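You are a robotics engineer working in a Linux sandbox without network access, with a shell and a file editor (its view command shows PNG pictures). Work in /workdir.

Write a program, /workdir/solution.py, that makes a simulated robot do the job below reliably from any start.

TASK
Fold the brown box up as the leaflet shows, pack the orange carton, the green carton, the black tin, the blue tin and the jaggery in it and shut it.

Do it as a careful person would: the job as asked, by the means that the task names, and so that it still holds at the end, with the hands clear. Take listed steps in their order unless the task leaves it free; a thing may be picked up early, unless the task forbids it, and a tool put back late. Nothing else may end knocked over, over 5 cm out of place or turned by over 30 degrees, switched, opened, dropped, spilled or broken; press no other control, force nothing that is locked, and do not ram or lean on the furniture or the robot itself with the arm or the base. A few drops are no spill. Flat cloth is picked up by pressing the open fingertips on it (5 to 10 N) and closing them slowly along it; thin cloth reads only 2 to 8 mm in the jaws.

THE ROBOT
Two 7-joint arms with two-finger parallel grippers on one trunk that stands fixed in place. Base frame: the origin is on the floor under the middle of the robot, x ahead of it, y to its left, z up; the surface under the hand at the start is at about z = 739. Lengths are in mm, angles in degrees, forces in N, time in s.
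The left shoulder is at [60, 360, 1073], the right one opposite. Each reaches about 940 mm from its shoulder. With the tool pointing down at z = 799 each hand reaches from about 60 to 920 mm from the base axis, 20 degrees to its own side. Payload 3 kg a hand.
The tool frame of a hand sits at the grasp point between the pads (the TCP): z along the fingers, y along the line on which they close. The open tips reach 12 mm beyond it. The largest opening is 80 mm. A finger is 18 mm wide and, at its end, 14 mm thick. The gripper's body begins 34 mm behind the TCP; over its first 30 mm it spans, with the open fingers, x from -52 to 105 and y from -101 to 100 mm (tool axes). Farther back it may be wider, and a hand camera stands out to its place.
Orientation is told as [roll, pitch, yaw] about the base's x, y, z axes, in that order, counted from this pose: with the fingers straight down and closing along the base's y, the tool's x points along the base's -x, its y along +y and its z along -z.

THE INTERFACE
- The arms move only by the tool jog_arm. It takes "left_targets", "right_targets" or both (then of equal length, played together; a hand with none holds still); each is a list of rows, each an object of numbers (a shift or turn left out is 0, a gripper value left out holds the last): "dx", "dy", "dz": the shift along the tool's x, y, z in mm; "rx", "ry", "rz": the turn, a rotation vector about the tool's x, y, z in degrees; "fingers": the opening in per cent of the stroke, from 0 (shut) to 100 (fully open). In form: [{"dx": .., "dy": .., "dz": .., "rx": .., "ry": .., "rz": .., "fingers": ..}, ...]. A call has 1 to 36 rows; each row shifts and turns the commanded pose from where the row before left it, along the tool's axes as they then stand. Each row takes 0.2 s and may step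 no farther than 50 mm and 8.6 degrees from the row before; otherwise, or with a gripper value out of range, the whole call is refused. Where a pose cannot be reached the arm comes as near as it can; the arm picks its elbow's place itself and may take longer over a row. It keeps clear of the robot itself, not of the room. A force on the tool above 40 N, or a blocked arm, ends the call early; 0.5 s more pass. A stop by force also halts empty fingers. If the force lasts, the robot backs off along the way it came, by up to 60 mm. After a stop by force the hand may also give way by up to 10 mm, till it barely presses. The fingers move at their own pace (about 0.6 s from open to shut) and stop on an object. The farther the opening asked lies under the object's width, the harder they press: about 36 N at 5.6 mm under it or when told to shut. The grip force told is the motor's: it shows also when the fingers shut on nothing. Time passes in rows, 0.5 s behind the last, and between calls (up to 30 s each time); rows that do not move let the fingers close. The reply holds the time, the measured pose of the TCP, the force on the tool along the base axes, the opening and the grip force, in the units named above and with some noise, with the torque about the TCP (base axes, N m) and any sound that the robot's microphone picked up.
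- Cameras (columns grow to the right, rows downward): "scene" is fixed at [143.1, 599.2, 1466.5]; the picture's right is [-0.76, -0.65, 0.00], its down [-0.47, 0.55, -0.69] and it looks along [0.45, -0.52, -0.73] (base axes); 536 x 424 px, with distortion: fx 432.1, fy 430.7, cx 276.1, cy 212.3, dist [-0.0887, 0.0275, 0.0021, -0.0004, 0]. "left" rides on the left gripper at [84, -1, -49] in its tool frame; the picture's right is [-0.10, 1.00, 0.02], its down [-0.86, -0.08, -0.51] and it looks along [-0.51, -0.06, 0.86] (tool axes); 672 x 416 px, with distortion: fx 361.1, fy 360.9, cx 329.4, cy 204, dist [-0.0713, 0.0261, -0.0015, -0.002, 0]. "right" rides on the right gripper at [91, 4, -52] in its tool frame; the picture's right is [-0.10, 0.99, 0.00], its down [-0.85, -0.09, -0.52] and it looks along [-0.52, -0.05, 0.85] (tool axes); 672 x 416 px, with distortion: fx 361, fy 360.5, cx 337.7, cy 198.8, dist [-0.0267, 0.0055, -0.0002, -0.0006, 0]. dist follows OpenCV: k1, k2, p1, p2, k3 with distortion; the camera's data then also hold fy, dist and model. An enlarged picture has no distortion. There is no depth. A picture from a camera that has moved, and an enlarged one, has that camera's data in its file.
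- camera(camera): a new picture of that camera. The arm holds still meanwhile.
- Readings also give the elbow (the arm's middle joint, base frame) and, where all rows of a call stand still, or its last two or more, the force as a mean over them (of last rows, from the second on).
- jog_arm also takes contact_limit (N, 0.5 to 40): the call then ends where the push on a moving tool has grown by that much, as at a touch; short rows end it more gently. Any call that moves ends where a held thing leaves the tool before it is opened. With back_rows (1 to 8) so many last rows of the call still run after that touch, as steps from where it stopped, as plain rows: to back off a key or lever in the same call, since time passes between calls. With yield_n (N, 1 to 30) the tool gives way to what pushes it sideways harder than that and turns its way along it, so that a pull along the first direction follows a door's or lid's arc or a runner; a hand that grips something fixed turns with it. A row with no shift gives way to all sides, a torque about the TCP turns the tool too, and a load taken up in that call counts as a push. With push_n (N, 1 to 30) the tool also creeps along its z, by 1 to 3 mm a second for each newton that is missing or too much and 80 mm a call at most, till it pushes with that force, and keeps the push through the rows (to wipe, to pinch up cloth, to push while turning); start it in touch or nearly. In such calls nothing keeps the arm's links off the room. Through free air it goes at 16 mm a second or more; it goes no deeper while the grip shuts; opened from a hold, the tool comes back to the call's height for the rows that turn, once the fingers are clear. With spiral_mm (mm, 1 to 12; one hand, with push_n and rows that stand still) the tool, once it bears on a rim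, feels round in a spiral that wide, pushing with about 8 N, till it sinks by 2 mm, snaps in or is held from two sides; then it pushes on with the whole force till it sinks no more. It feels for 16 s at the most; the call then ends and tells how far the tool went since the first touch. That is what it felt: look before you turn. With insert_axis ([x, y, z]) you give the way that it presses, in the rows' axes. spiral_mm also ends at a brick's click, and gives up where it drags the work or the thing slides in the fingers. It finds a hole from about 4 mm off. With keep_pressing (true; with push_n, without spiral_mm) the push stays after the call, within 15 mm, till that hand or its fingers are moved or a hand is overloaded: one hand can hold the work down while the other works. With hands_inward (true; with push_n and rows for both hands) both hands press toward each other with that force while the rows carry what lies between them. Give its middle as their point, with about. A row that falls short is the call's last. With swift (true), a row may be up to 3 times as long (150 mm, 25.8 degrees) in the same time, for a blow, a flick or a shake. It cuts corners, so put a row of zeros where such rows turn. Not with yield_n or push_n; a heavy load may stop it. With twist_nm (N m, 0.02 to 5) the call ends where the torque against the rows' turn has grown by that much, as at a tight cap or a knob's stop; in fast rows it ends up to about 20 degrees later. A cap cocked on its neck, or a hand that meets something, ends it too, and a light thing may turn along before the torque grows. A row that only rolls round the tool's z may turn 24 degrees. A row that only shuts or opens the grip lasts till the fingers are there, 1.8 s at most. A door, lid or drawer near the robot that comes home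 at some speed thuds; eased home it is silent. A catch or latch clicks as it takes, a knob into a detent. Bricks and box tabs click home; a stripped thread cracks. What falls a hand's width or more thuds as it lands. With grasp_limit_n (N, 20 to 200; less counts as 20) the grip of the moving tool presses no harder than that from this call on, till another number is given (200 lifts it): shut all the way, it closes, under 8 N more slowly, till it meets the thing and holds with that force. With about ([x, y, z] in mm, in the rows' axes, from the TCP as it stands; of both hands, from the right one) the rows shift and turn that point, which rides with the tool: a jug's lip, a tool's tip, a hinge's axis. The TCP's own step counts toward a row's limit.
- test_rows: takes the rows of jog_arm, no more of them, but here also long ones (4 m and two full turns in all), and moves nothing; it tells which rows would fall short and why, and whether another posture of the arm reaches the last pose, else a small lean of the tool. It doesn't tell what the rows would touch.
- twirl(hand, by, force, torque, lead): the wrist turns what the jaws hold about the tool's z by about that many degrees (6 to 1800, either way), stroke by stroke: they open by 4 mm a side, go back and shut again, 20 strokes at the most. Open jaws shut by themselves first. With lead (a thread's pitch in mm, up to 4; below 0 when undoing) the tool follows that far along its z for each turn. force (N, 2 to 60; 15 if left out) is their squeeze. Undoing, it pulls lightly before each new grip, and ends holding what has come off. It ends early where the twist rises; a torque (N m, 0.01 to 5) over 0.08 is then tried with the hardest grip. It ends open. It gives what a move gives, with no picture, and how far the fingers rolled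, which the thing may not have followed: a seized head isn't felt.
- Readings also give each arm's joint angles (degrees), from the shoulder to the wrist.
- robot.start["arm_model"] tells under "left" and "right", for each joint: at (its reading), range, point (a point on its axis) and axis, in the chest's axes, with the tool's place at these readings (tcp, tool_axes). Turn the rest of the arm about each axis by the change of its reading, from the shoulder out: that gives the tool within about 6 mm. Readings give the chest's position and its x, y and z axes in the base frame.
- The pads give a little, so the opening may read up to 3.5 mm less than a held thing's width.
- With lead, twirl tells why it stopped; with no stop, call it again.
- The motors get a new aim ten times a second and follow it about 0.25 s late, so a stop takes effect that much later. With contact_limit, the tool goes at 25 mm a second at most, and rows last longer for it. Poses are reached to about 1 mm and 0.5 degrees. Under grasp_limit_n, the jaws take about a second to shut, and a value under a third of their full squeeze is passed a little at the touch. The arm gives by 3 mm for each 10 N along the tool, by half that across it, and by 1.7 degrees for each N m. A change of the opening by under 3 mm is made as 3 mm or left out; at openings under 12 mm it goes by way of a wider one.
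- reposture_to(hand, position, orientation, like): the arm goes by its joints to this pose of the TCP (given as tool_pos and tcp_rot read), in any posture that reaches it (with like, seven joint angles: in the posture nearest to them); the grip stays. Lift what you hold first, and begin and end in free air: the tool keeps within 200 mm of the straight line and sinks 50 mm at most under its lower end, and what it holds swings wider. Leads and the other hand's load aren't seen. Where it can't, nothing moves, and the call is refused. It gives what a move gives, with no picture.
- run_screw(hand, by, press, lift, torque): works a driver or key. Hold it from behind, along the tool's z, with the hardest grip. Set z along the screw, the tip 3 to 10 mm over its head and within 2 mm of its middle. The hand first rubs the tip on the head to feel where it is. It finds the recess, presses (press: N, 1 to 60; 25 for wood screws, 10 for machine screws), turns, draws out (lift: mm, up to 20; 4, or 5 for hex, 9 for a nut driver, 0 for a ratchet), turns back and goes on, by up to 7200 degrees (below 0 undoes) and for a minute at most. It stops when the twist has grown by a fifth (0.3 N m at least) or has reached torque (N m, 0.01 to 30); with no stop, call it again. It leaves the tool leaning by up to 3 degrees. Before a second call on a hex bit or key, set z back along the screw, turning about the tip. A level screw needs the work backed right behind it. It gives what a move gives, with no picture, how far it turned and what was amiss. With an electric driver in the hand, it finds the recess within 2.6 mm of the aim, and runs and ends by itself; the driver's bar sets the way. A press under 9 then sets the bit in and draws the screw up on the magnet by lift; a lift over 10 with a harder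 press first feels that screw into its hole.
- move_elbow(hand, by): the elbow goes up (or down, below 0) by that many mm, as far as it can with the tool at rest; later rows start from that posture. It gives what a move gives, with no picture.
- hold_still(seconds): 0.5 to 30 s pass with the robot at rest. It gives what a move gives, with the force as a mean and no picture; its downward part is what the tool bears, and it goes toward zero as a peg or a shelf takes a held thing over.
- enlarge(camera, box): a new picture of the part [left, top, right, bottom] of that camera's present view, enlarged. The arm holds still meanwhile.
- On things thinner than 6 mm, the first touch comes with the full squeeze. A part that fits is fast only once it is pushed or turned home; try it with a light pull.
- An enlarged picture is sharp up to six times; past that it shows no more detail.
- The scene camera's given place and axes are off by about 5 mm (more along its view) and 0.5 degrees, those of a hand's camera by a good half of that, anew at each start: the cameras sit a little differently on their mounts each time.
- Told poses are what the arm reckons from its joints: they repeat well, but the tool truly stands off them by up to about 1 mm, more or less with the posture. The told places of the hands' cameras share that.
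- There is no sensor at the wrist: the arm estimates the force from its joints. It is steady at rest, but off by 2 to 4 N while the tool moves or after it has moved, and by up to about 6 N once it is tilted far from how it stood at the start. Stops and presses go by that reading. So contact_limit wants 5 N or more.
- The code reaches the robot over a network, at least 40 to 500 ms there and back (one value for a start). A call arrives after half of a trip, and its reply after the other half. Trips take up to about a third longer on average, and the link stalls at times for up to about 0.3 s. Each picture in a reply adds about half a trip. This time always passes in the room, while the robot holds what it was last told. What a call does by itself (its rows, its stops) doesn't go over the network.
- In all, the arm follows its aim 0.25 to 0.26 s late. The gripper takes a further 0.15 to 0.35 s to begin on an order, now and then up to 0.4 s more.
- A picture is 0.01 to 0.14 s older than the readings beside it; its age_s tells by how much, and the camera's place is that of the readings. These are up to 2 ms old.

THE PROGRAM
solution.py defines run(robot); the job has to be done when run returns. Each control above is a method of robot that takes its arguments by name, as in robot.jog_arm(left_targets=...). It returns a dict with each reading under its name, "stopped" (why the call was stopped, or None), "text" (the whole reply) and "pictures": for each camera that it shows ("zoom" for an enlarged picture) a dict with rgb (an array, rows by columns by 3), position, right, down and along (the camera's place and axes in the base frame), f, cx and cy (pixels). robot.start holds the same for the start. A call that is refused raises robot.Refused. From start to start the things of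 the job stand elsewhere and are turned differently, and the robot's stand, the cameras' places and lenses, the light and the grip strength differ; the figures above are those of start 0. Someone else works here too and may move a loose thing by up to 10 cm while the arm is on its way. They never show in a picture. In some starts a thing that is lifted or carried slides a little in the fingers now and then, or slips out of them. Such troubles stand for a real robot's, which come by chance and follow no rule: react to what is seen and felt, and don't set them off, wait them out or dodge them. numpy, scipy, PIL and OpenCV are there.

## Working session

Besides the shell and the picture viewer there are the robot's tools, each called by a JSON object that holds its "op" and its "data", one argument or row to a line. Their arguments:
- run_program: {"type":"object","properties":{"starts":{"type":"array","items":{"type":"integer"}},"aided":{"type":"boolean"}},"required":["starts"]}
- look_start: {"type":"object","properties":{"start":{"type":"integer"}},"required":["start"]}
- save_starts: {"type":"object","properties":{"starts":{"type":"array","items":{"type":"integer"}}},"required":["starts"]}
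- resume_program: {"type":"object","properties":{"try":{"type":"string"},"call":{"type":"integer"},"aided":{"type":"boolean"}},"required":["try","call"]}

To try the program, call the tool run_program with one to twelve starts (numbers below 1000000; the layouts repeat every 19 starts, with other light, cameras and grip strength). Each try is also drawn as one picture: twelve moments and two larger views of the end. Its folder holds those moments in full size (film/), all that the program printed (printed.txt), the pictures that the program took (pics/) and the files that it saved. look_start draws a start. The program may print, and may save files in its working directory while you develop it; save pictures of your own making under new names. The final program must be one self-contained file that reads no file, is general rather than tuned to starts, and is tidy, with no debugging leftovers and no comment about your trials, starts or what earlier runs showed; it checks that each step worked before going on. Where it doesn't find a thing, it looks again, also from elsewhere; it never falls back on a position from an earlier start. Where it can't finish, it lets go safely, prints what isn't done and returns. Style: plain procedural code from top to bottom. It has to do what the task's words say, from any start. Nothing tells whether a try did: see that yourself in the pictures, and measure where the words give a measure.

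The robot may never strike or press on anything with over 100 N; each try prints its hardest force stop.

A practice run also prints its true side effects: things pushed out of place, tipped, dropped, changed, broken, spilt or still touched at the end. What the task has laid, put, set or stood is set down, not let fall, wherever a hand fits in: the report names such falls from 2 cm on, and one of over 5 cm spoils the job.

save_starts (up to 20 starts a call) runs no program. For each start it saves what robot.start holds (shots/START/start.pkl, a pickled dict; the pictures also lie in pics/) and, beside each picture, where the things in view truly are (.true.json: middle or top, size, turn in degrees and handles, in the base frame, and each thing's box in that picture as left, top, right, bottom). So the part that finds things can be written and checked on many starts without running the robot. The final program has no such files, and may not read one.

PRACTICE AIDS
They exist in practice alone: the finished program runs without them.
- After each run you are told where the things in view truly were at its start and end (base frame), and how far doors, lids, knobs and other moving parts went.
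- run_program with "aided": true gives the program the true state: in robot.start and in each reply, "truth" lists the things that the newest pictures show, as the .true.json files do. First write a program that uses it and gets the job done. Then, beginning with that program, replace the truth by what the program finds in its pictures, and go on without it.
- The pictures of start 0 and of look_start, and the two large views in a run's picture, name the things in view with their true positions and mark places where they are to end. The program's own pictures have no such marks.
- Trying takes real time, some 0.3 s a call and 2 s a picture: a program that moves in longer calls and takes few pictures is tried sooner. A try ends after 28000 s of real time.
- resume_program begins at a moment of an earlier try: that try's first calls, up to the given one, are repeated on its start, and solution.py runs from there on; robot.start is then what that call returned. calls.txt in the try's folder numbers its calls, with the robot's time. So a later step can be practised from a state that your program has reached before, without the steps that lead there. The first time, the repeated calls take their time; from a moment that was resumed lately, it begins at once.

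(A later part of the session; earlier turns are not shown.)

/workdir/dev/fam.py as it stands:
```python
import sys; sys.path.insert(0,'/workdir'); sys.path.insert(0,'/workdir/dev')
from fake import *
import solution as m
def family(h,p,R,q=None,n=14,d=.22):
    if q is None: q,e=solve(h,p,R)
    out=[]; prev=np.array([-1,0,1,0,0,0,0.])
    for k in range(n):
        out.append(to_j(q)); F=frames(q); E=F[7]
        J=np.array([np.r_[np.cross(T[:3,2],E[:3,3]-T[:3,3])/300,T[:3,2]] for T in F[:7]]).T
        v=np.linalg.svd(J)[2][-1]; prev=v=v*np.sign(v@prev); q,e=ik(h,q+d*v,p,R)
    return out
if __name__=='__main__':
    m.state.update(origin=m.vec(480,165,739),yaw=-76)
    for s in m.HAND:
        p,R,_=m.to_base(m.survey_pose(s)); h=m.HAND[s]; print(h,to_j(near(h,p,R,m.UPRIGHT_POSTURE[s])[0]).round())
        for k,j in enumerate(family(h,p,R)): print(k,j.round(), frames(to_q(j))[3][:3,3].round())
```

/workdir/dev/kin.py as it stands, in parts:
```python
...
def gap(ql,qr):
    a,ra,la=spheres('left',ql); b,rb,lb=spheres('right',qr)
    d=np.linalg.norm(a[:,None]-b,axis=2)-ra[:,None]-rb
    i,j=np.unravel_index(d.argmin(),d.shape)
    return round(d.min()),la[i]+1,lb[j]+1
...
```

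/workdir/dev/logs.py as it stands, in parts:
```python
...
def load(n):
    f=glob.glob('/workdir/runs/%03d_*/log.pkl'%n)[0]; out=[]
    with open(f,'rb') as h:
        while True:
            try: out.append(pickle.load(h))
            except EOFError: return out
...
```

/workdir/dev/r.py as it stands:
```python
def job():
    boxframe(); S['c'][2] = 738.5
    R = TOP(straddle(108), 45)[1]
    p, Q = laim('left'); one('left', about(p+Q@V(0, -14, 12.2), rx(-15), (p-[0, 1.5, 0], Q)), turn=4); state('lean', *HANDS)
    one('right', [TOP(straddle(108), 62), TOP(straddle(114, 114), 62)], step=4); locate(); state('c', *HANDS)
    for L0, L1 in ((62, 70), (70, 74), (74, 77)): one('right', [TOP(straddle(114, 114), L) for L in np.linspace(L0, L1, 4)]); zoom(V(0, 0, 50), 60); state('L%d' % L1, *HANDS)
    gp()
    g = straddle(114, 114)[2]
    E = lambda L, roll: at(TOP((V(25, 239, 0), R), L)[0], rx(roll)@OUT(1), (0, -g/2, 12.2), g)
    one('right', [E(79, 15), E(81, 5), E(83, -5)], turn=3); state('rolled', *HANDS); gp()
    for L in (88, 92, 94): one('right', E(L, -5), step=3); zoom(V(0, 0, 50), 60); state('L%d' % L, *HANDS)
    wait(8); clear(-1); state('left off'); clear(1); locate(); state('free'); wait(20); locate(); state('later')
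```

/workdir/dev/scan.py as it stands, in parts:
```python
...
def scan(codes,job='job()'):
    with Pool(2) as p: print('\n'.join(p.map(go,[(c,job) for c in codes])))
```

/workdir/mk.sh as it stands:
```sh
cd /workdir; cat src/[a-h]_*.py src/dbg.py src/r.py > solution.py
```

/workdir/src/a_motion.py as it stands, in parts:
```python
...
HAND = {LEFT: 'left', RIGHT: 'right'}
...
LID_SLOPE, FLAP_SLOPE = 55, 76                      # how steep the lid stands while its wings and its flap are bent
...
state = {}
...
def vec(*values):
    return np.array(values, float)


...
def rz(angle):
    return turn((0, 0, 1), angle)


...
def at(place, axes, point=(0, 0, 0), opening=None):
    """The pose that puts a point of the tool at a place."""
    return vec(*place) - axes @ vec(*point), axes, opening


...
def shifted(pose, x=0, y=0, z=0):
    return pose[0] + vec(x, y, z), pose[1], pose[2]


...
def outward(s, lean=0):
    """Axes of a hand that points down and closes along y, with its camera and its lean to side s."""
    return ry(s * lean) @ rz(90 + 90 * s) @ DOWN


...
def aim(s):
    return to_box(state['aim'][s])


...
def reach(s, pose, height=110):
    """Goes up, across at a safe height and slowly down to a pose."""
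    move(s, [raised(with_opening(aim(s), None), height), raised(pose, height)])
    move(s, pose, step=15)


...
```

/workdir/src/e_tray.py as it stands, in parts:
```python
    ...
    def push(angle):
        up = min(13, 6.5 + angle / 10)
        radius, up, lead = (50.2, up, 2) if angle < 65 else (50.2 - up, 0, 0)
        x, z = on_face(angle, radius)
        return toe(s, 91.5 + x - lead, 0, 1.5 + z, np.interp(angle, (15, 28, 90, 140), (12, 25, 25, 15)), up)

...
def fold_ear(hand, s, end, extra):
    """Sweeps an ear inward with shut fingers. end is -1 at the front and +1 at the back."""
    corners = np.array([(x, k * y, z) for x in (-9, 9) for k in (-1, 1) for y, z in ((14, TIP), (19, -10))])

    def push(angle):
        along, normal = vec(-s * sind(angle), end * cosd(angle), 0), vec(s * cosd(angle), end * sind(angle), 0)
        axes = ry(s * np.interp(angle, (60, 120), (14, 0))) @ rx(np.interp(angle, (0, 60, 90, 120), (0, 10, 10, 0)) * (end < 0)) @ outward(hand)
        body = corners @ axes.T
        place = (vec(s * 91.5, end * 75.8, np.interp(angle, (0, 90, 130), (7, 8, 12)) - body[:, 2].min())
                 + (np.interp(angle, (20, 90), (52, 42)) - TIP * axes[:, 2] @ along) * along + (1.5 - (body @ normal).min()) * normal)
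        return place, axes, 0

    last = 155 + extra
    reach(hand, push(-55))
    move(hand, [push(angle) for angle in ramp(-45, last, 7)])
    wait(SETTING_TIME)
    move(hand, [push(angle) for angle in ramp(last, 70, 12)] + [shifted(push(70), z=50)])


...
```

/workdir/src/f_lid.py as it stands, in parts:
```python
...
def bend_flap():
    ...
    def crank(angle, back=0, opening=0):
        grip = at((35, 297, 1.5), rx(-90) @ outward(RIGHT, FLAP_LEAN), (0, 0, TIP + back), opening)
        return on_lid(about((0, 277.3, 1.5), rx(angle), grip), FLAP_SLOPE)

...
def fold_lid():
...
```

```bash
cd /workdir; cat src/dbg.py src/r.py; cat dev/scan.py; cat /tmp/s.py
```

```text
# ---- development only
import pickle
np.set_printoptions(precision=1, suppress=True, linewidth=200)
TRUTH = {}; DBG = {'n': 0, 'log': 'log.pkl', 'shown': {}}
_call = call
def note(r):
    for t in (r.get('truth') or []): TRUTH[t['name']] = t
    with open(DBG['log'], 'ab') as f: pickle.dump({k: v for k, v in r.items() if k != 'pictures'} | {'frame': (state.get('origin'), state.get('yaw')), 'tag': DBG.get('tag')}, f)
def call(control, **a):
    r = _call(control, **a); DBG['n'] += 1; note(r)
    if r['stopped'] and 'contact_limit' not in a: print('  %d STOP' % DBG['n'], r['stopped'][8:75])
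    for l in r['text'].split('\n'):
        if 'out of reach' in l: print('  %d !!' % DBG['n'], l[:22], '..', l[l.rfind('row '):][:110])
        if l.startswith('heard'): print('  %d' % DBG['n'], l[:40])
    return r
SHORT = {'right side':'RS','left side':'LS','front wall':'FW','back wall':'BW','wall top':'WT','inner wall':'IW','lid':'LID','lid flap':'FL','right front ear':'RFE','left front ear':'LFE','right back ear':'RBE','left back ear':'LBE','right lid wing':'RW','left lid wing':'LW'}
def fmt(v, d=0): return ','.join('%.*f' % (d, x) for x in v)
def show(tag, *hands):
    t = '%d %s:' % (DBG['n'], tag)
    for s in hands: t += ' %s(%s)F(%s)g%.1f' % (HAND[s][0], fmt(measured(s)[0], 1), fmt(reading(s, 'ft_force')@rz(state['yaw'])), reading(s, 'opening'))
    for n, b in TRUTH.items():
        if n == 'brown box': v = ' box(%s)y%.0ft%.0f' % (fmt((b['centre']-state['origin'])@rz(state['yaw'])), b['yaw']-state['yaw'], b['tilt'])
        elif 'now' in b: v = ' %s=%d' % (SHORT.get(n[10:], n[10:]), round(b['now']))
        else: continue
        if DBG['shown'].get(n, v if v.endswith('=0') else None) != v: t += v
        DBG['shown'][n] = v
    print(t)
def true_frame(z=True):
    b = TRUTH['brown box']
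    state['origin'] = vec(*b['centre'][:2], b['centre'][2]-1.5 if z else state['origin'][2]); state['yaw'] = b['yaw']
def begin(robot):
    state.update(robot=robot, reply=robot.start, clicks=0, origin=vec(520, 100, 739), yaw=-90.0)
    state['aim'] = {s: to_base(measured(s)) for s in HAND}; note(robot.start)
def mark(t): pass
def _project(pic, P):
    d = np.asarray(P, float) - pic['position']
    return vec(pic['cx'], pic['cy'])+pic['f']*vec(d@pic['right'], d@pic['down'])/(d@pic['along'])
def peek(tag, P=(0, 60, 70), half=85):
    if 'scene' not in DBG: DBG['scene'] = state['robot'].start['pictures'].get('scene') or call('camera', camera='scene')['pictures']['scene']
    u, v = _project(DBG['scene'], to_base((vec(*P), DOWN, 0))[0])
    call('enlarge', camera='scene', box=[int(max(0,u-half*1.26)), int(max(0,v-half)), int(min(535,u+half*1.26)), int(min(423,v+half))]); show(tag, *HAND); mark(tag)
def true_folds(): state['folds'] = {n[10:]: t['now'] for n, t in TRUTH.items() if 'now' in t}
def survey(tag, first=RIGHT):
    withdraw(first); withdraw(-first); DBG['tag'] = tag
    for s in HAND: call('camera', camera=HAND[s])
    DBG['tag'] = None; show(tag); true_frame(False); true_folds(); mark(tag)
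def job():
    survey('flat')
    crease_right_side(); survey('cr')
    crease_left_side(); survey('cl', LEFT)
    for s in (RIGHT, LEFT): fold_side(s, 0); survey('side', s)
    for s in (LEFT, RIGHT): hold_down(LEFT, 108, 200); fold_ear(RIGHT, s, -1, 0); survey('fe')
    crease_front(); survey('cf')
    hold_down(LEFT, 45, 90, 18); raise_front(); roll_front(); survey('front')
    hold_down(LEFT, 108, 200); fold_ear(RIGHT, RIGHT, 1, 2); survey('rbe')
    take_side(-45, 16, 5); fold_ear(LEFT, LEFT, 1, 2); set_fingers(RIGHT, 40); survey('lbe', LEFT)
    fold_lid(); survey('lid')
    shut_lid(); survey('end', LEFT)
def slide(goal, yaw):
    grip = at((0, -72.35, -0.5), rx(-30) @ rz(90) @ DOWN, (-9, 0, TIP), 72)
    reach(LEFT, shifted(grip, z=12)); move(LEFT, grip, step=3); show('slots', LEFT)
    state['origin'], state['yaw'] = vec(*goal, state['origin'][2]), yaw
    move(LEFT, grip, step=10, swing=3); show('slid', LEFT)
def run(robot):
    begin(robot)
    try:
        move_hands({s: [(vec(s*230, 0, 380), rz(90+45*s)@DOWN, 80), (vec(s*230, 0, 450), outward(s, -5), 80)] for s in HAND})
        for s in HAND: repose(s, aim(s), UPRIGHT_POSTURE[s])
        for c in ('left', 'right', 'scene'): call('camera', camera=c)
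        true_frame(); slide((470, 165), -76)
        job()
    except RuntimeError as e: print('FAILED', str(e)[:80]); peek('stop')
import sys; sys.path.insert(0,'/workdir'); sys.path.insert(0,'/workdir/dev')
import io, contextlib, warnings; warnings.simplefilter('ignore')
from fam import *
from multiprocessing import Pool
POS=[(470,165,-76),(520,113,-82),(445,200,-76),(525,170,-80),(450,120,-76)]
def go(code):
    W={}
    for a in POS:
        m.DBG['log']='/dev/null'; f=Fake((a[0],a[1],740),a[2]); seen=[]
        def mark(t):
            w=f.w; f.reset(); seen.append(t); t+="'"*(seen.count(t)-1)
            o=W.setdefault(t,[(999,),(99,),0]); W[t]=[min(o[0],w['gap']),min(o[1],w['lim']),max(o[2],w['left'],w['right'])]
        m.mark=mark; m.require=lambda *a: None
        m.true_folds=lambda: m.state.update(folds={'back wall':44,'lid':2})
        with contextlib.redirect_stdout(io.StringIO()):
            m.begin(f); m.true_frame(); m.move_hands({s:(m.vec(s*190,0,300),m.rz(90+45*s)@m.DOWN,60) for s in m.HAND}); exec(code[0],vars(m)); m.take_posture(1); m.take_posture(-1); m.withdraw(1); m.withdraw(-1); f.reset(); exec(code[1],vars(m))
    return code[0]+' :: '+' '.join(t+('[g%d %d-%d]'%g if g[0]<15 else '')+('[lim%d %s%d]'%l if l[0]<6 else '')+('[SHORT%d]'%s if s>1 else '') for t,(g,l,s) in W.items() if g[0]<15 or l[0]<6 or s>1)
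def scan(codes,job='job()'):
    with Pool(2) as p: print('\n'.join(p.map(go,[(c,job) for c in codes])))
import sys; sys.path.insert(0,'/workdir/dev')
from scan import *
m.state.update(origin=m.vec(480,165,739),yaw=-76)
F={s:family(m.HAND[s],m.vec(520,165-s*240,909),m.rz(-80)@m.outward(s)) for s in m.HAND}
scan(['']+['UPRIGHT_POSTURE={-1:%s,1:%s}'%(F[-1][i].round().astype(int).tolist(),F[1][j].round().astype(int).tolist()) for i,j in ((7,3),(9,3),(11,3),(13,3),(9,6),(11,6),(11,8))])
```

```bash
cd /workdir; cat dev/fake.py dev/fam.py dev/dry.py; wc -l dev/kin.py; nproc; free -g
```

```text
"""kinematic stand-in for the robot: reach, joint limits and arm gap only"""
import numpy as np, sys
sys.path.insert(0,'/workdir/dev')
from kin import *
DOWN=np.diag([-1.,1,-1])
class Fake:
    class Refused(Exception): pass
    def __init__(s,c,yaw,jl=(17.1,3,5.3,123.4,-.3,53.6,22.6),jr=(-2.5,-9,.4,134.1,.1,55,-2.2)):
        s.q={'left':to_q(jl),'right':to_q(jr)}; s.g={'left':80,'right':80}
        s.aim={h:s.fk(h) for h in s.q}; s.c=c; s.yaw=yaw; s.reset(); s.start=s.reply()
    def reset(s): s.w={'gap':(999,0,0),'left':0,'right':0,'lim':(99,'',0)}
    def fk(s,h):
        E=frames(s.q[h])[7]; return MIR[h]@E[:3,3],MIR[h]@E[:3,:3]@MIR[h]
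    def reply(s):
        r={'text':'','stopped':None,'clock':0,'pictures':{'scene':dict(position=np.array([143,599,1466.]),right=[-.76,-.65,0],down=[-.47,.55,-.69],along=[.45,-.52,-.73],f=432,cx=276,cy=212)},
           'truth':[dict(name='brown box',centre=np.array(s.c,float),yaw=s.yaw,tilt=0)]}
        for h in s.q:
            p,R=s.aim[h]
            r.update({h+'_tool_pos':p,h+'_tcp_rot':Rot.from_matrix(R@DOWN).as_euler('xyz',degrees=True),h+'_ft_force':np.zeros(3),h+'_torque':np.zeros(3),h+'_opening':s.g[h],h+'_joint angles':to_j(s.q[h])})
        return r
    def check(s):
        s.w['gap']=min(s.w['gap'],gap(s.q['left'],s.q['right']))
        for h in s.q:
            m=np.degrees(np.minimum(s.q[h]-LO,HI-s.q[h])); m[3]=min(m[3],-np.degrees(s.q[h][3])-30)
            s.w['lim']=min(s.w['lim'],(round(m.min()),h[0],int(m.argmin())+1))
    def jog_arm(s,left_targets=None,right_targets=None,**k):
        W={h:w for h,w in(('left',left_targets),('right',right_targets)) if w}
        for i in range(len(next(iter(W.values())))):
            for h in W:
                w=W[h][i]; p,R=s.aim[h]
                s.aim[h]=p+R@[w['dx'],w['dy'],w['dz']],R@Rot.from_rotvec(np.radians([w['rx'],w['ry'],w['rz']])).as_matrix()
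                s.q[h],e=ik(h,s.q[h],*s.aim[h],it=15); s.w[h]=max(s.w[h],round(e))
                if 'fingers' in w: s.g[h]=w['fingers']*.8
            s.check()
        return s.reply()
    def reposture_to(s,hand,position,orientation,like):
        s.aim[hand]=np.array(position),Rot.from_euler('xyz',orientation,degrees=True).as_matrix()@DOWN
        s.q[hand],e=near(hand,*s.aim[hand],like); s.w[hand]=max(s.w[hand],round(e)); s.check(); return s.reply()
    def hold_still(s,**k): return s.reply()
    camera=enlarge=hold_still
    def tell(s):
        w=s.w; s.reset()
        return 'gap %3d(%d,%d) lim %2d%s%d'%(w['gap']+w['lim'])+''.join(' SHORT %s %d'%(h[0],w[h]) for h in s.q if w[h]>1)
import sys; sys.path.insert(0,'/workdir'); sys.path.insert(0,'/workdir/dev')
from fake import *
import solution as m
def family(h,p,R,q=None,n=14,d=.22):
    if q is None: q,e=solve(h,p,R)
    out=[]; prev=np.array([-1,0,1,0,0,0,0.])
    for k in range(n):
        out.append(to_j(q)); F=frames(q); E=F[7]
        J=np.array([np.r_[np.cross(T[:3,2],E[:3,3]-T[:3,3])/300,T[:3,2]] for T in F[:7]]).T
        v=np.linalg.svd(J)[2][-1]; prev=v=v*np.sign(v@prev); q,e=ik(h,q+d*v,p,R)
    return out
if __name__=='__main__':
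    m.state.update(origin=m.vec(480,165,739),yaw=-76)
    for s in m.HAND:
        p,R,_=m.to_base(m.survey_pose(s)); h=m.HAND[s]; print(h,to_j(near(h,p,R,m.UPRIGHT_POSTURE[s])[0]).round())
        for k,j in enumerate(family(h,p,R)): print(k,j.round(), frames(to_q(j))[3][:3,3].round())
import sys; sys.path.insert(0,'/workdir'); sys.path.insert(0,'/workdir/dev')
import io, contextlib
from fake import *
import solution as m
from multiprocessing import Pool
def go(a):
    m.DBG['log']='/dev/null'; f=Fake((a[0],a[1],740),a[2]); out=[]
    def mark(t):
        w=f.w; s=f.tell()
        if w['gap'][0]<30 or w['lim'][0]<8 or 'SHORT' in s: out.append(t+' '+s)
    m.mark=mark; m.require=lambda *a: None
    m.true_folds=lambda: m.state.update(folds={'back wall':44,'lid':2})
    with contextlib.redirect_stdout(io.StringIO()):
        m.begin(f); m.true_frame(); m.move_hands({s:(m.vec(s*190,0,300),m.rz(90+45*s)@m.DOWN,60) for s in m.HAND}); m.take_posture(1); m.take_posture(-1); m.withdraw(1); m.withdraw(-1); f.reset(); eval(sys.argv[2] if len(sys.argv)>2 else 'job()', vars(m))
    return '%s %s'%(a,' | '.join(out))
if __name__=='__main__':
    with Pool(2) as p: print('\n'.join(p.map(go,eval(sys.argv[1]))))
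58 dev/kin.py
2
               total        used        free      shared  buff/cache   available
Mem:               3           0           3           0           0           3
Swap:              0           0           0
```

```bash
cd /workdir; cat dev/kin.py; cat dev/logs.py dev/vis0.py; cat mont.py
```

```text
import numpy as np
from scipy.spatial.transform import Rotation as Rot
DHA=[0,0,0,82.5,-82.5,0,88]; DHD=[0,0,316,0,384,0,0]; AL=np.radians([0,-90,90,90,-90,90,90])
LO=np.radians([-164,-99,-164,-174,-164,1,-164]); HI=np.radians([164,99,164,-6,164,213,164])
MIR={'left':np.diag([1,-1,1.]),'right':np.eye(3)}
HOME=np.radians([0,0,0,-130,0,130,45])
def to_q(j): return np.radians([j[0],j[1],j[2],-j[3],j[4],180-j[5],j[6]+45])
def to_j(q):
    q=np.degrees(q); return np.array([q[0],q[1],q[2],-q[3],q[4],180-q[5],q[6]-45])
def frames(q):
    T=np.eye(4); T[:3,3]=[60,-360,1073.]; out=[]
    for i in range(7):
        ca,sa,c,s=np.cos(AL[i]),np.sin(AL[i]),np.cos(q[i]),np.sin(q[i])
        T=T@np.array([[c,-s,0,DHA[i]],[s*ca,c*ca,-sa,-sa*DHD[i]],[s*sa,c*sa,ca,ca*DHD[i]],[0,0,0,1]]); out.append(T)
    c=np.sqrt(.5)
    out.append(T@np.array([[-c,-c,0,0],[c,-c,0,0],[0,0,1,207],[0,0,0,1]]))
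    return out
def ik(h,q,p,R,it=40):
    p=MIR[h]@p; R=MIR[h]@R@MIR[h]; q=q.copy()
    for k in range(it):
        F=frames(q); E=F[7]
        e=np.r_[(p-E[:3,3])/300,Rot.from_matrix(R@E[:3,:3].T).as_rotvec()]
        if np.abs(e).max()<2e-4: break
        J=np.array([np.r_[np.cross(T[:3,2],E[:3,3]-T[:3,3])/300,T[:3,2]] for T in F[:7]]).T
        dq=J.T@np.linalg.solve(J@J.T+1e-3*np.eye(6),e)
        dq*=min(1,0.2/np.abs(dq).max())
        q=np.clip(q+dq,LO,HI)
    return q,np.linalg.norm(e[:3])*300+np.degrees(np.linalg.norm(e[3:]))
SPH=[(0,[0,-60,0],62),(0,[0,0,-130],58),(1,[0,0,60],62),(1,[0,-130,0],58),(2,[0,0,-70],56),(2,[82,55,0],58),(3,[0,0,55],58),(3,[-82,70,0],58),
(4,[0,0,-230],57),(4,[0,40,-180],48),(4,[0,75,-130],36),(4,[0,88,-80],36),(4,[0,92,-40],38),(4,[0,80,0],52),(4,[0,40,0],52),
(5,[0,0,5],50),(5,[44,0,10],48),(5,[88,50,0],46),(5,[88,15,0],45),(5,[88,-20,0],45),(5,[88,-45,0],45),
(6,[0,0,68],45),(6,[0,0,90],45),(6,[40,40,80],30),(6,[52,52,84],24)]
HSPH=[([0,y,z],r) for y in (-80,-55,-28,0,28,55,80) for z,r in ((-54,22),(-80,25))]+[([-41,y,z],17) for y in (-12,12) for z in (-48,-64)]+[([90,0,-57],24),([50,0,-72],10),([0,0,0],16),([0,0,-20],18)]
def spheres(h,q):
    F=frames(q); L=SPH+[(7,c,r) for c,r in HSPH]
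    return np.array([F[i][:3,:3]@c+F[i][:3,3] for i,c,r in L])@MIR[h],np.array([r for i,c,r in L]),[l[0] for l in L]
def gap(ql,qr):
    a,ra,la=spheres('left',ql); b,rb,lb=spheres('right',qr)
    d=np.linalg.norm(a[:,None]-b,axis=2)-ra[:,None]-rb
    i,j=np.unravel_index(d.argmin(),d.shape)
    return round(d.min()),la[i]+1,lb[j]+1
def solve(h,p,R):
    q=HOME
    DOWN=np.diag([-1.,1,-1])
    q,e=ik(h,q,p,DOWN)
    v=Rot.from_matrix(R@DOWN.T).as_rotvec()
    for t in np.linspace(0.1,1,10): q,e=ik(h,q,p,Rot.from_rotvec(v*t).as_matrix()@DOWN)
    return q,e
def near(h,p,R,like):
    """posture nearest to like (joint readings)"""
    q,e=solve(h,p,R); l=to_q(like)
    for k in range(25):
        F=frames(q); E=F[7]
        J=np.array([np.r_[np.cross(T[:3,2],E[:3,3]-T[:3,3])/300,T[:3,2]] for T in F[:7]]).T
        n=np.linalg.svd(J)[2][-1]; s=np.clip(0.7*n@(l-q),-.2,.2)
        if abs(s)<3e-3: break
        q,e=ik(h,q+s*n,p,R)
    return q,e
import pickle,glob,numpy as np,sys
sys.path.insert(0,'/workdir/dev')
from lib1 import *
def load(n):
    f=glob.glob('/workdir/runs/%03d_*/log.pkl'%n)[0]; out=[]
    with open(f,'rb') as h:
        while True:
            try: out.append(pickle.load(h))
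            except EOFError: return out
def feed(r):
    if 'left_tool_pos' in r: S['last']=r
    for t in (r.get('truth') or []): S.setdefault('T',{})[t['name']]=t
import numpy as np, cv2, json
def load(f):
    d = json.load(open(f[:-4]+'.json')); d['rgb'] = cv2.imread(f)[:,:,::-1].copy(); return d
def project(pic, P):
    d = np.asarray(P, float) - pic['position']
    z = d @ np.array(pic['along']); x = d @ np.array(pic['right'])/z; y = d @ np.array(pic['down'])/z
    k1,k2,p1,p2,k3 = pic.get('dist', [0]*5)
    r2 = x*x+y*y; k = 1+k1*r2+k2*r2*r2+k3*r2**3
    u = x*k+2*p1*x*y+p2*(r2+2*x*x); v = y*k+p1*(r2+2*y*y)+2*p2*x*y
    return np.stack([pic['f']*u+pic['cx'], pic.get('fy', pic['f'])*v+pic['cy']], -1)
import sys
from PIL import Image, ImageDraw
# usage: mont.py out cols scale files...
out, cols, sc = sys.argv[1], int(sys.argv[2]), float(sys.argv[3])
fs = sys.argv[4:]
ims = [Image.open(f).convert('RGB') for f in fs]
ims = [i.resize((int(i.width*sc), int(i.height*sc)), Image.LANCZOS) for i in ims]
w = max(i.width for i in ims); h = max(i.height for i in ims)
rows = (len(ims)+cols-1)//cols
M = Image.new('RGB', (w*cols, h*rows))
d = ImageDraw.Draw(M)
for k,i in enumerate(ims):
    M.paste(i, ((k%cols)*w, (k//cols)*h))
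    p = fs[k].split('/')
    d.text(((k%cols)*w+3, (k//cols)*h+3), (p[1]+' ' if len(p)>2 else '')+p[-1], fill=(255,255,0))
M.save(out)
```

```bash
cd /workdir; sed -i 's/^UPRIGHT_POSTURE = .*$/UPRIGHT_POSTURE = {LEFT: [-93, 28, 85, 142, -42, 44, -56], RIGHT: [-19, 20, 51, 128, -23, 42, -52]}  # joint angles that keep the elbows apart/' src/a_motion.py; sh mk.sh; export OMP_NUM_THREADS=1; time python dev/dry.py "[(470,165,-76),(520,113,-82),(445,200,-76),(525,170,-80),(450,120,-76),(490,200,-76)]"
```

```text
(470, 165, -76) side gap  22(8,8) lim 19l4 | side gap  22(8,8) lim 13l4 | fe gap  -1(5,8) lim 30l4 | lbe gap  18(8,8) lim 27l4 | rw gap 150(8,8) lim  3r5 | lw gap 107(8,8) lim  0l5 SHORT l 5 | flap gap  93(8,8) lim  0r6 SHORT r 138 | L60 gap  26(8,8) lim 26l4 | stop gap   0(5,7) lim 31l2 | c gap   3(5,7) lim 32l2 | L70 gap  19(5,7) lim 32l2 | shut gap   2(8,8) lim 32l2
(520, 113, -82) side gap  22(8,8) lim 30l4 | side gap  22(8,8) lim 25l4 | fe gap  -3(5,8) lim 30l4 | lbe gap  18(8,8) lim 30l4 | rw gap 150(8,8) lim  4r5 | lw gap 107(8,8) lim  2l5 | flap gap  92(8,8) lim  0r6 SHORT r 144 | L60 gap  26(8,8) lim 38l4 | stop gap  -6(5,7) lim 25l2 | c gap  -4(5,7) lim 27l2 | L70 gap  13(5,7) lim 27l2 | shut gap   2(8,8) lim 27l2
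(445, 200, -76) side gap  22(8,8) lim 13l4 | side gap  22(8,8) lim  9l4 | fe gap  -4(5,8) lim 26l4 | lbe gap  17(8,8) lim 23l4 | rw gap 150(8,8) lim  0r5 | lw gap 107(8,8) lim  2l5 | flap gap  95(8,8) lim  0r6 SHORT r 112 | L60 gap  26(8,8) lim 24l4 | stop gap  -1(5,7) lim 33l2 | c gap   2(5,7) lim 35l2 | L70 gap  18(5,7) lim 35l2 | shut gap   2(8,8) lim 35l2
(525, 170, -80) side gap  22(8,8) lim 29l4 | side gap  22(8,8) lim 25l4 | fe gap  -5(5,8) lim 15r4 | lbe gap  18(8,8) lim 31l4 | flap gap  94(8,8) lim  0r6 SHORT r 102 | L60 gap  26(8,8) lim 38l4 | stop gap  -9(5,7) lim 27l2 | c gap  -6(5,7) lim 28l2 | L70 gap  11(5,7) lim 28l2 | shut gap   2(8,8) lim 28l2
(450, 120, -76) side gap  22(8,8) lim 18l4 | side gap  22(8,8) lim  9l4 | fe gap   3(5,8) lim 28l4 | lbe gap  18(8,8) lim 24l4 | rw gap 150(8,8) lim  1r5 | lw gap 107(8,8) lim  0l5 SHORT l 20 | flap gap  87(8,8) lim  0r6 SHORT r 178 | L60 gap  26(8,8) lim 21l4 | stop gap   6(5,7) lim 31l2 | c gap   9(5,7) lim 33l2 | L70 gap  25(5,7) lim 33l2 | shut gap   2(8,8) lim 33l2
(490, 200, -76) side gap  22(8,8) lim 21l4 | side gap  22(8,8) lim 16l4 | fe gap  -5(5,8) lim 15r4 | lbe gap  17(8,8) lim 31l4 | lw gap 107(8,8) lim  4l5 | flap gap  94(8,8) lim  0r6 SHORT r 102 | L60 gap  26(8,8) lim 31l4 | stop gap  -5(5,7) lim 30l2 | c gap  -2(5,7) lim 32l2 | L70 gap  15(5,7) lim 32l2 | shut gap   2(8,8) lim 32l2
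real	0m9.189s
user	0m16.526s
sys	0m0.209s
```

```bash
cd /workdir; python - <<'E'
import re
s=open('dev/fake.py').read()
s=s.replace("""        s.w['gap']=min(s.w['gap'],gap(s.q['left'],s.q['right']))
""","""        g=gap(s.q['left'],s.q['right'])
        if g<s.w['gap']: s.w['gap']=g; s.w['where']=' '.join(str(((s.aim[h][0]-s.c)@Rot.from_euler('z',s.yaw,degrees=True).as_matrix()).round().astype(int)) for h in s.q)
""")
s=s.replace("""return 'gap %3d(%d,%d) lim %2d%s%d'%(w['gap']+w['lim'])""","""return 'gap %3d(%d,%d) lim %2d%s%d'%(w['gap']+w['lim'])+(w.get('where','') if w['gap'][0]<12 else '')""")
open('dev/fake.py','w').write(s)
E
export OMP_NUM_THREADS=1; python dev/dry.py "[(470,165,-76),(525,170,-80)]"; grep -n "flap" dev/f1.py dev/r.py | head -30
```

```text
(470, 165, -76) side gap  22(8,8) lim 19l4 | side gap  22(8,8) lim 13l4 | fe gap  -1(5,8) lim 30l4[-102  200   10] [-90 -62 142] | lbe gap  18(8,8) lim 27l4 | rw gap 150(8,8) lim  3r5 | lw gap 107(8,8) lim  0l5 SHORT l 5 | flap gap  93(8,8) lim  0r6 SHORT r 138 | L60 gap  26(8,8) lim 26l4 | stop gap   0(5,7) lim 31l2[ 0 92 51] [ 10 -41 120] | c gap   3(5,7) lim 32l2[ 0 92 51] [ 10 -42 117] | L70 gap  19(5,7) lim 32l2 | shut gap   2(8,8) lim 32l2[ 0 92 51] [ 10 -49  66]
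(525, 170, -80) side gap  22(8,8) lim 29l4 | side gap  22(8,8) lim 25l4 | fe gap  -5(5,8) lim 15r4[-102  200   10] [-90 -62 142] | lbe gap  18(8,8) lim 31l4 | flap gap  94(8,8) lim  0r6 SHORT r 102 | L60 gap  26(8,8) lim 38l4 | stop gap  -9(5,7) lim 27l2[ 0 92 51] [ 10 -41 120] | c gap  -6(5,7) lim 28l2[ 0 92 51] [ 10 -42 117] | L70 gap  11(5,7) lim 28l2[ 0 92 51] [ 10 -39 108] | shut gap   2(8,8) lim 28l2[ 0 92 51] [ 10 -49  66]
dev/f1.py:135:def flap():
dev/f1.py:145:def onflap(c, r): return V(25, 277.3+r*cosd(c)+1.5*sind(c), 1.5+r*sind(c)-1.5*cosd(c))
dev/f1.py:147:    if c < 90: P, g = onflap(c, 41)-[0, 0, 8], 50
dev/f1.py:148:    else: P = onflap(c, 33); g = P[2]-1.5+np.interp(c, (95, 115), (17, 2))
dev/f1.py:151:    a, b = V(25, 239, 0), onflap(end, 24)
dev/f1.py:152:    R = rx(np.degrees(np.arctan2(b[2]-a[2], b[1]-a[1]))-180)@OUT(1); P = onflap(c, 24); g = (P-a)@R[:, 1]
```

```bash
cd /workdir; python - <<'E'
s=open('src/e_tray.py').read()
s=s.replace("""    reach(hand, push(-55))
""","""    reach(hand, push(-55), 80)
""")
s=s.replace("""[shifted(push(70), z=50)])""","""[shifted(push(70), z=55), shifted(push(70), x=90 * (hand != s), z=60)])""")
open('src/e_tray.py','w').write(s)
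s=open('src/f_lid.py').read()
s=s.replace("at((35, 297, 1.5)","at((10, 297, 1.5)")
open('src/f_lid.py','w').write(s)
E
sh mk.sh; export OMP_NUM_THREADS=1; python dev/dry.py "[(470,165,-76),(525,170,-80)]" | cut -c1-200
cat > /tmp/s.py <<'E'
import sys; sys.path.insert(0,'/workdir/dev')
from scan import *
m.state.update(origin=m.vec(480,165,739),yaw=-76)
F={s:family(m.HAND[s],m.vec(520,165-s*240,909),m.rz(-80)@m.outward(s)) for s in m.HAND}
scan(['FLAP_POSTURE=%s;FLAP_LEAN=%d;FLAP_SLOPE=%d;WING_CRANK=55'%(F[1][j].round().astype(int).tolist(),l,sl) for j in (3,6,9) for l in (28,45,55) for sl in (60,72)],'fold_lid()')
E
time python /tmp/s.py
```

```text
(470, 165, -76) side gap  22(8,8) lim 19l4 | side gap  22(8,8) lim 13l4 | fe gap   0(5,8) lim 30l4[-102  200   10] [-90 -62 118] | lbe gap  18(8,8) lim 26l4 | rw gap 150(8,8) lim  3r5 | lw gap 107(8,8
(525, 170, -80) side gap  22(8,8) lim 29l4 | side gap  22(8,8) lim 25l4 | fe gap  -6(5,7) lim 15r4[-102  200   10] [-90 -62 118] | lbe gap  18(8,8) lim 31l4 | flap gap  72(8,8) lim -3r4 SHORT r 83 | L
FLAP_POSTURE=[-19, 20, 51, 128, -23, 42, -52];FLAP_LEAN=28;FLAP_SLOPE=60;WING_CRANK=55 :: flap[g-57 8-6][lim-24 r4][SHORT498]
FLAP_POSTURE=[-19, 20, 51, 128, -23, 42, -52];FLAP_LEAN=28;FLAP_SLOPE=72;WING_CRANK=55 :: flap[g-39 8-6][lim-24 r4][SHORT474]
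FLAP_POSTURE=[-19, 20, 51, 128, -23, 42, -52];FLAP_LEAN=45;FLAP_SLOPE=60;WING_CRANK=55 :: flap[g-80 1-5][lim-24 r4][SHORT781]
FLAP_POSTURE=[-19, 20, 51, 128, -23, 42, -52];FLAP_LEAN=45;FLAP_SLOPE=72;WING_CRANK=55 :: flap[lim0 r6][SHORT62]
FLAP_POSTURE=[-19, 20, 51, 128, -23, 42, -52];FLAP_LEAN=55;FLAP_SLOPE=60;WING_CRANK=55 :: flap[g-44 1-6][lim-24 r4][SHORT1810]
FLAP_POSTURE=[-19, 20, 51, 128, -23, 42, -52];FLAP_LEAN=55;FLAP_SLOPE=72;WING_CRANK=55 :: flap[lim0 r6][SHORT2]
FLAP_POSTURE=[-35, 33, 69, 126, -43, 49, -39];FLAP_LEAN=28;FLAP_SLOPE=60;WING_CRANK=55 :: flap[g-57 8-6][lim-24 r4][SHORT501]
FLAP_POSTURE=[-35, 33, 69, 126, -43, 49, -39];FLAP_LEAN=28;FLAP_SLOPE=72;WING_CRANK=55 :: flap[g-39 8-6][lim-24 r4][SHORT474]
FLAP_POSTURE=[-35, 33, 69, 126, -43, 49, -39];FLAP_LEAN=45;FLAP_SLOPE=60;WING_CRANK=55 :: flap[g-82 1-5][lim-24 r4][SHORT783]
FLAP_POSTURE=[-35, 33, 69, 126, -43, 49, -39];FLAP_LEAN=45;FLAP_SLOPE=72;WING_CRANK=55 :: flap[lim0 r6][SHORT70]
FLAP_POSTURE=[-35, 33, 69, 126, -43, 49, -39];FLAP_LEAN=55;FLAP_SLOPE=60;WING_CRANK=55 :: flap[g-44 1-6][lim-24 r4][SHORT1810]
FLAP_POSTURE=[-35, 33, 69, 126, -43, 49, -39];FLAP_LEAN=55;FLAP_SLOPE=72;WING_CRANK=55 :: flap[lim0 r6][SHORT15]
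FLAP_POSTURE=[-43, 54, 81, 124, -63, 64, -28];FLAP_LEAN=28;FLAP_SLOPE=60;WING_CRANK=55 :: flap[g-57 8-6][lim-24 r4][SHORT504]
FLAP_POSTURE=[-43, 54, 81, 124, -63, 64, -28];FLAP_LEAN=28;FLAP_SLOPE=72;WING_CRANK=55 :: flap[g-37 8-6][lim-24 r4][SHORT479]
FLAP_POSTURE=[-43, 54, 81, 124, -63, 64, -28];FLAP_LEAN=45;FLAP_SLOPE=60;WING_CRANK=55 :: flap[g-86 1-5][lim-24 r4][SHORT786]
FLAP_POSTURE=[-43, 54, 81, 124, -63, 64, -28];FLAP_LEAN=45;FLAP_SLOPE=72;WING_CRANK=55 :: flap[lim0 r2][SHORT28]
FLAP_POSTURE=[-43, 54, 81, 124, -63, 64, -28];FLAP_LEAN=55;FLAP_SLOPE=60;WING_CRANK=55 :: flap[g-45 1-6][lim-24 r4][SHORT1792]
FLAP_POSTURE=[-43, 54, 81, 124, -63, 64, -28];FLAP_LEAN=55;FLAP_SLOPE=72;WING_CRANK=55 :: flap[lim0 r2][SHORT352]
real	0m30.708s
user	0m58.897s
sys	0m0.229s
```

```bash
cd /workdir; sed -n 112,160p dev/f1.py; cat dev/r.py; ls pics | head -50; ls runs | tail -20
```

```text
    one('left', [LID(level(-1, 92, -30, 60), 35, 35), LID(level(-1, 92, -1.5, 30), 35, 35)], step=15); zoom(V(0, 100, 100), 90)
    T = [(np.interp(k, (0, 7, 14), (35, 56, 95)), max(0, 35-5*k)) for k in range(15)]
    move([LID(level(-1, 92, -1.5, 30), a, p) for a, p in T], [G(p) for a, p in T]); wait(8); state('up', 'left')
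    one('left', [LID(level(-1, 92, -1.5, 30), a) for a in range(90, 54, -5)]); one('left', LID(level(-1, 100, -1.5, 3), 55)); one('left', shut(LID(level(-1, 100, -1.5, 3), 55))); state('down', 'left')
def second():
    one('right', G(0, 40)); one('right', [(V(91.5, -50, 110), rz(-90)@DOWN), (V(250, 30, 220), OUT(1), 60)])
    settle(1, LID(level(1, 220, 40, 60), 55), LEVEL_LIKE); state('second')
def shut(pose): return (*pose[:2], 0)
def W(s, b, r, g, th, front=False, a=55): return LID(level(s, 87+r*cosd(b)+1.5*sind(b), r*sind(b)-1.5*cosd(b), g, th, front), a)
def PW(s, b, a=55):
    if b < 90: return LID(level(s, 87+41*cosd(b)+1.5*sind(b), 41*sind(b)-8, 50, 0, True), a)
    return W(s, b, 33, 33*sind(b)-1.5*cosd(b)+np.interp(b, (95, 115), (17, 2)), 0, True, a)
def wing(s):
    h = HAND[s]
    one(h, [LID(level(s, 150, -30, 60), 55), LID(level(s, 110, -30, 60), 55)], step=15)
    one(h, shut(laim(h))); state('grip', *HANDS)
    one(h, [shut(W(s, b, 23, 3, b)) for b in range(4, 69, 4)]); wait(5); state('w68', *HANDS); gp()
    one(h, [shut(W(s, b, 23, 3, b)) for b in range(68, 31, -4)]); one(h, (*laim(h), 30)); state('open')
    one(h, [(laim(h)[0]-30*laim(h)[1][:, 2], laim(h)[1]), LID(level(s, 140, 13, 50, 0, True), 55)], step=15); state('off')
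    for b0, b1 in ((30, 60), (60, 90), (90, 120), (120, 165)): one(h, [PW(s, b) for b in range(b0, b1+1, 5)], step=8); state('p%d' % b1, *HANDS)
    one(h, shut(PW(s, 175))); wait(8); state('pinch', *HANDS)
def unwing(s, a=55):
    one(HAND[s], [PW(s, b, a) for b in range(165, 74, -10)]+[LID(level(s, 150, 24, 55, 0, True), a), LID(level(s, 200, 24, 45), a)], step=20); state('off')
def flap():
    one('left', [shut(PW(-1, 175, a)) for a in range(55, 86, 5)]); state('upright')
    p, R = laim('right'); one('right', (V(230, 60, 280), R)); settle(1, (V(170, 60, 310), OUT(1)))
    a = 85
    def F(c, r, g): return LID(at((15, 277.3+r*cosd(c)+1.5*sind(c), 1.5+r*sind(c)-1.5*cosd(c)), rx(-90)@OUT(1), (0, -g/2, 12.2), g), a)
    goto(1, F(-25, 37, 50), 290); zoom(V(0, 80, 150), 90)
    for c0 in (0, 35, 70): one('right', [F(c, 34, 50) for c in range(c0, c0+36, 5)], step=8); state('f%d' % (c0+35), *HANDS)
    zoom(V(0, 80, 150), 90); state('f'); gp()
def TOP(pose, L, bw=90): return about((0, 79, 1.5), rx(bw), about((0, 129.2, 1.5), rx(L), pose))
def flat(pose, L, bw): return about((0, 129.2, 1.5), rx(-L), about((0, 79, 1.5), rx(-bw), pose))
def onflap(c, r): return V(25, 277.3+r*cosd(c)+1.5*sind(c), 1.5+r*sind(c)-1.5*cosd(c))
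def PF(c):
    if c < 90: P, g = onflap(c, 41)-[0, 0, 8], 50
    else: P = onflap(c, 33); g = P[2]-1.5+np.interp(c, (95, 115), (17, 2))
    return at(P, rx(-90)@OUT(1), (0, g/2, 12.2), g)
def straddle(c, end=108, up=0):
    a, b = V(25, 239, 0), onflap(end, 24)
    R = rx(np.degrees(np.arctan2(b[2]-a[2], b[1]-a[1]))-180)@OUT(1); P = onflap(c, 24); g = (P-a)@R[:, 1]
    return at(P, R, (0, g/2, 12.2+up), g)
def job():
    boxframe(); S['c'][2] = 738.5
    R = TOP(straddle(108), 45)[1]
    p, Q = laim('left'); one('left', about(p+Q@V(0, -14, 12.2), rx(-15), (p-[0, 1.5, 0], Q)), turn=4); state('lean', *HANDS)
    one('right', [TOP(straddle(108), 62), TOP(straddle(114, 114), 62)], step=4); locate(); state('c', *HANDS)
    for L0, L1 in ((62, 70), (70, 74), (74, 77)): one('right', [TOP(straddle(114, 114), L) for L in np.linspace(L0, L1, 4)]); zoom(V(0, 0, 50), 60); state('L%d' % L1, *HANDS)
    gp()
    g = straddle(114, 114)[2]
    E = lambda L, roll: at(TOP((V(25, 239, 0), R), L)[0], rx(roll)@OUT(1), (0, -g/2, 12.2), g)
    one('right', [E(79, 15), E(81, 5), E(83, -5)], turn=3); state('rolled', *HANDS); gp()
    for L in (88, 92, 94): one('right', E(L, -5), step=3); zoom(V(0, 0, 50), 60); state('L%d' % L, *HANDS)
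    wait(8); clear(-1); state('left off'); clear(1); locate(); state('free'); wait(20); locate(); state('later')
m.png
top16.png
tops.png
042_start16
043_start16
044_start16
045_start16
046_start16
047_start16
048_start16
049_start16
050_start16
051_start16
052_start16
053_start16
054_start16
055_start16
056_start16
057_start13
057_start18
057_start9
058_start13
059_start13
```

```bash
cd /workdir; ls runs | head -8; ls runs/001*/pics runs/002*/pics runs/013*/pics 2>/dev/null | head -50; python -c "
import json
for t in json.load(open('shots/0/pics/000_scene.true.json')): print({k:v for k,v in t.items() if k not in ('box',)})" 2>&1 | cut -c1-200 | head -30
```

```text
002_start0
003_start16
004_start16
005_start16
006_start16
007_start16
008_start16
009_start16
runs/002_start0/pics:
000_left.json
000_left.png
000_right.json
000_right.png
000_scene.json
000_scene.png
001_zoom.json
001_zoom.png
002_zoom.json
002_zoom.png
003_zoom.json
003_zoom.png
004_zoom.json
004_zoom.png
005_zoom.json
005_zoom.png
006_zoom.json
006_zoom.png

runs/013_start16/pics:
000_left.json
000_left.png
000_right.json
000_right.png
000_scene.json
000_scene.png
Traceback (most recent call last):
  File "<string>", line 3, in <module>
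    for t in json.load(open('shots/0/pics/000_scene.true.json')): print({k:v for k,v in t.items() if k not in ('box',)})
                                                                                        ^^^^^^^
AttributeError: 'str' object has no attribute 'items'
```

```bash
cd /workdir; python mont.py pics/m.png 3 0.7 runs/002_start0/pics/00[1-6]_zoom.png; head -c 900 shots/0/pics/000_scene.true.json
```

```text
{"time_s": 0.0, "things": [{"name": "brown box", "centre": [442.0, 171.0, 740.0], "size": [183.0, 158.0, 3.0], "yaw": -88.0, "tilt": 0, "foot_top_z": [739.0, 742.0], "box": [242, 226, 360, 326]}, {"name": "orange carton", "centre": [556.0, -305.0, 756.0], "size": [66.0, 40.0, 19.0], "yaw": 149.0, "tilt": 0, "foot_top_z": [747.0, 766.0], "box": [364, 124, 389, 146]}, {"name": "brown box inside", "top": [444.0, 171.0, 742.0], "size": [156.0, 121.0], "yaw": -88.0}, {"name": "green carton", "centre": [654.0, -326.0, 756.0], "size": [66.0, 40.0, 19.0], "yaw": 97.0, "tilt": 0, "foot_top_z": [747.0, 766.0], "box": [339, 108, 363, 129]}, {"name": "black tin", "centre": [674.0, -228.0, 757.0], "size": [41.0, 40.0, 19.0], "yaw": -113.0, "tilt": 0, "foot_top_z": [747.0, 766.0], "box": [317, 124, 333, 139]}, {"name": "blue tin", "centre": [581.0, -179.0, 757.0], "size": [41.0, 40.0, 19.0], "yaw": -1
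```

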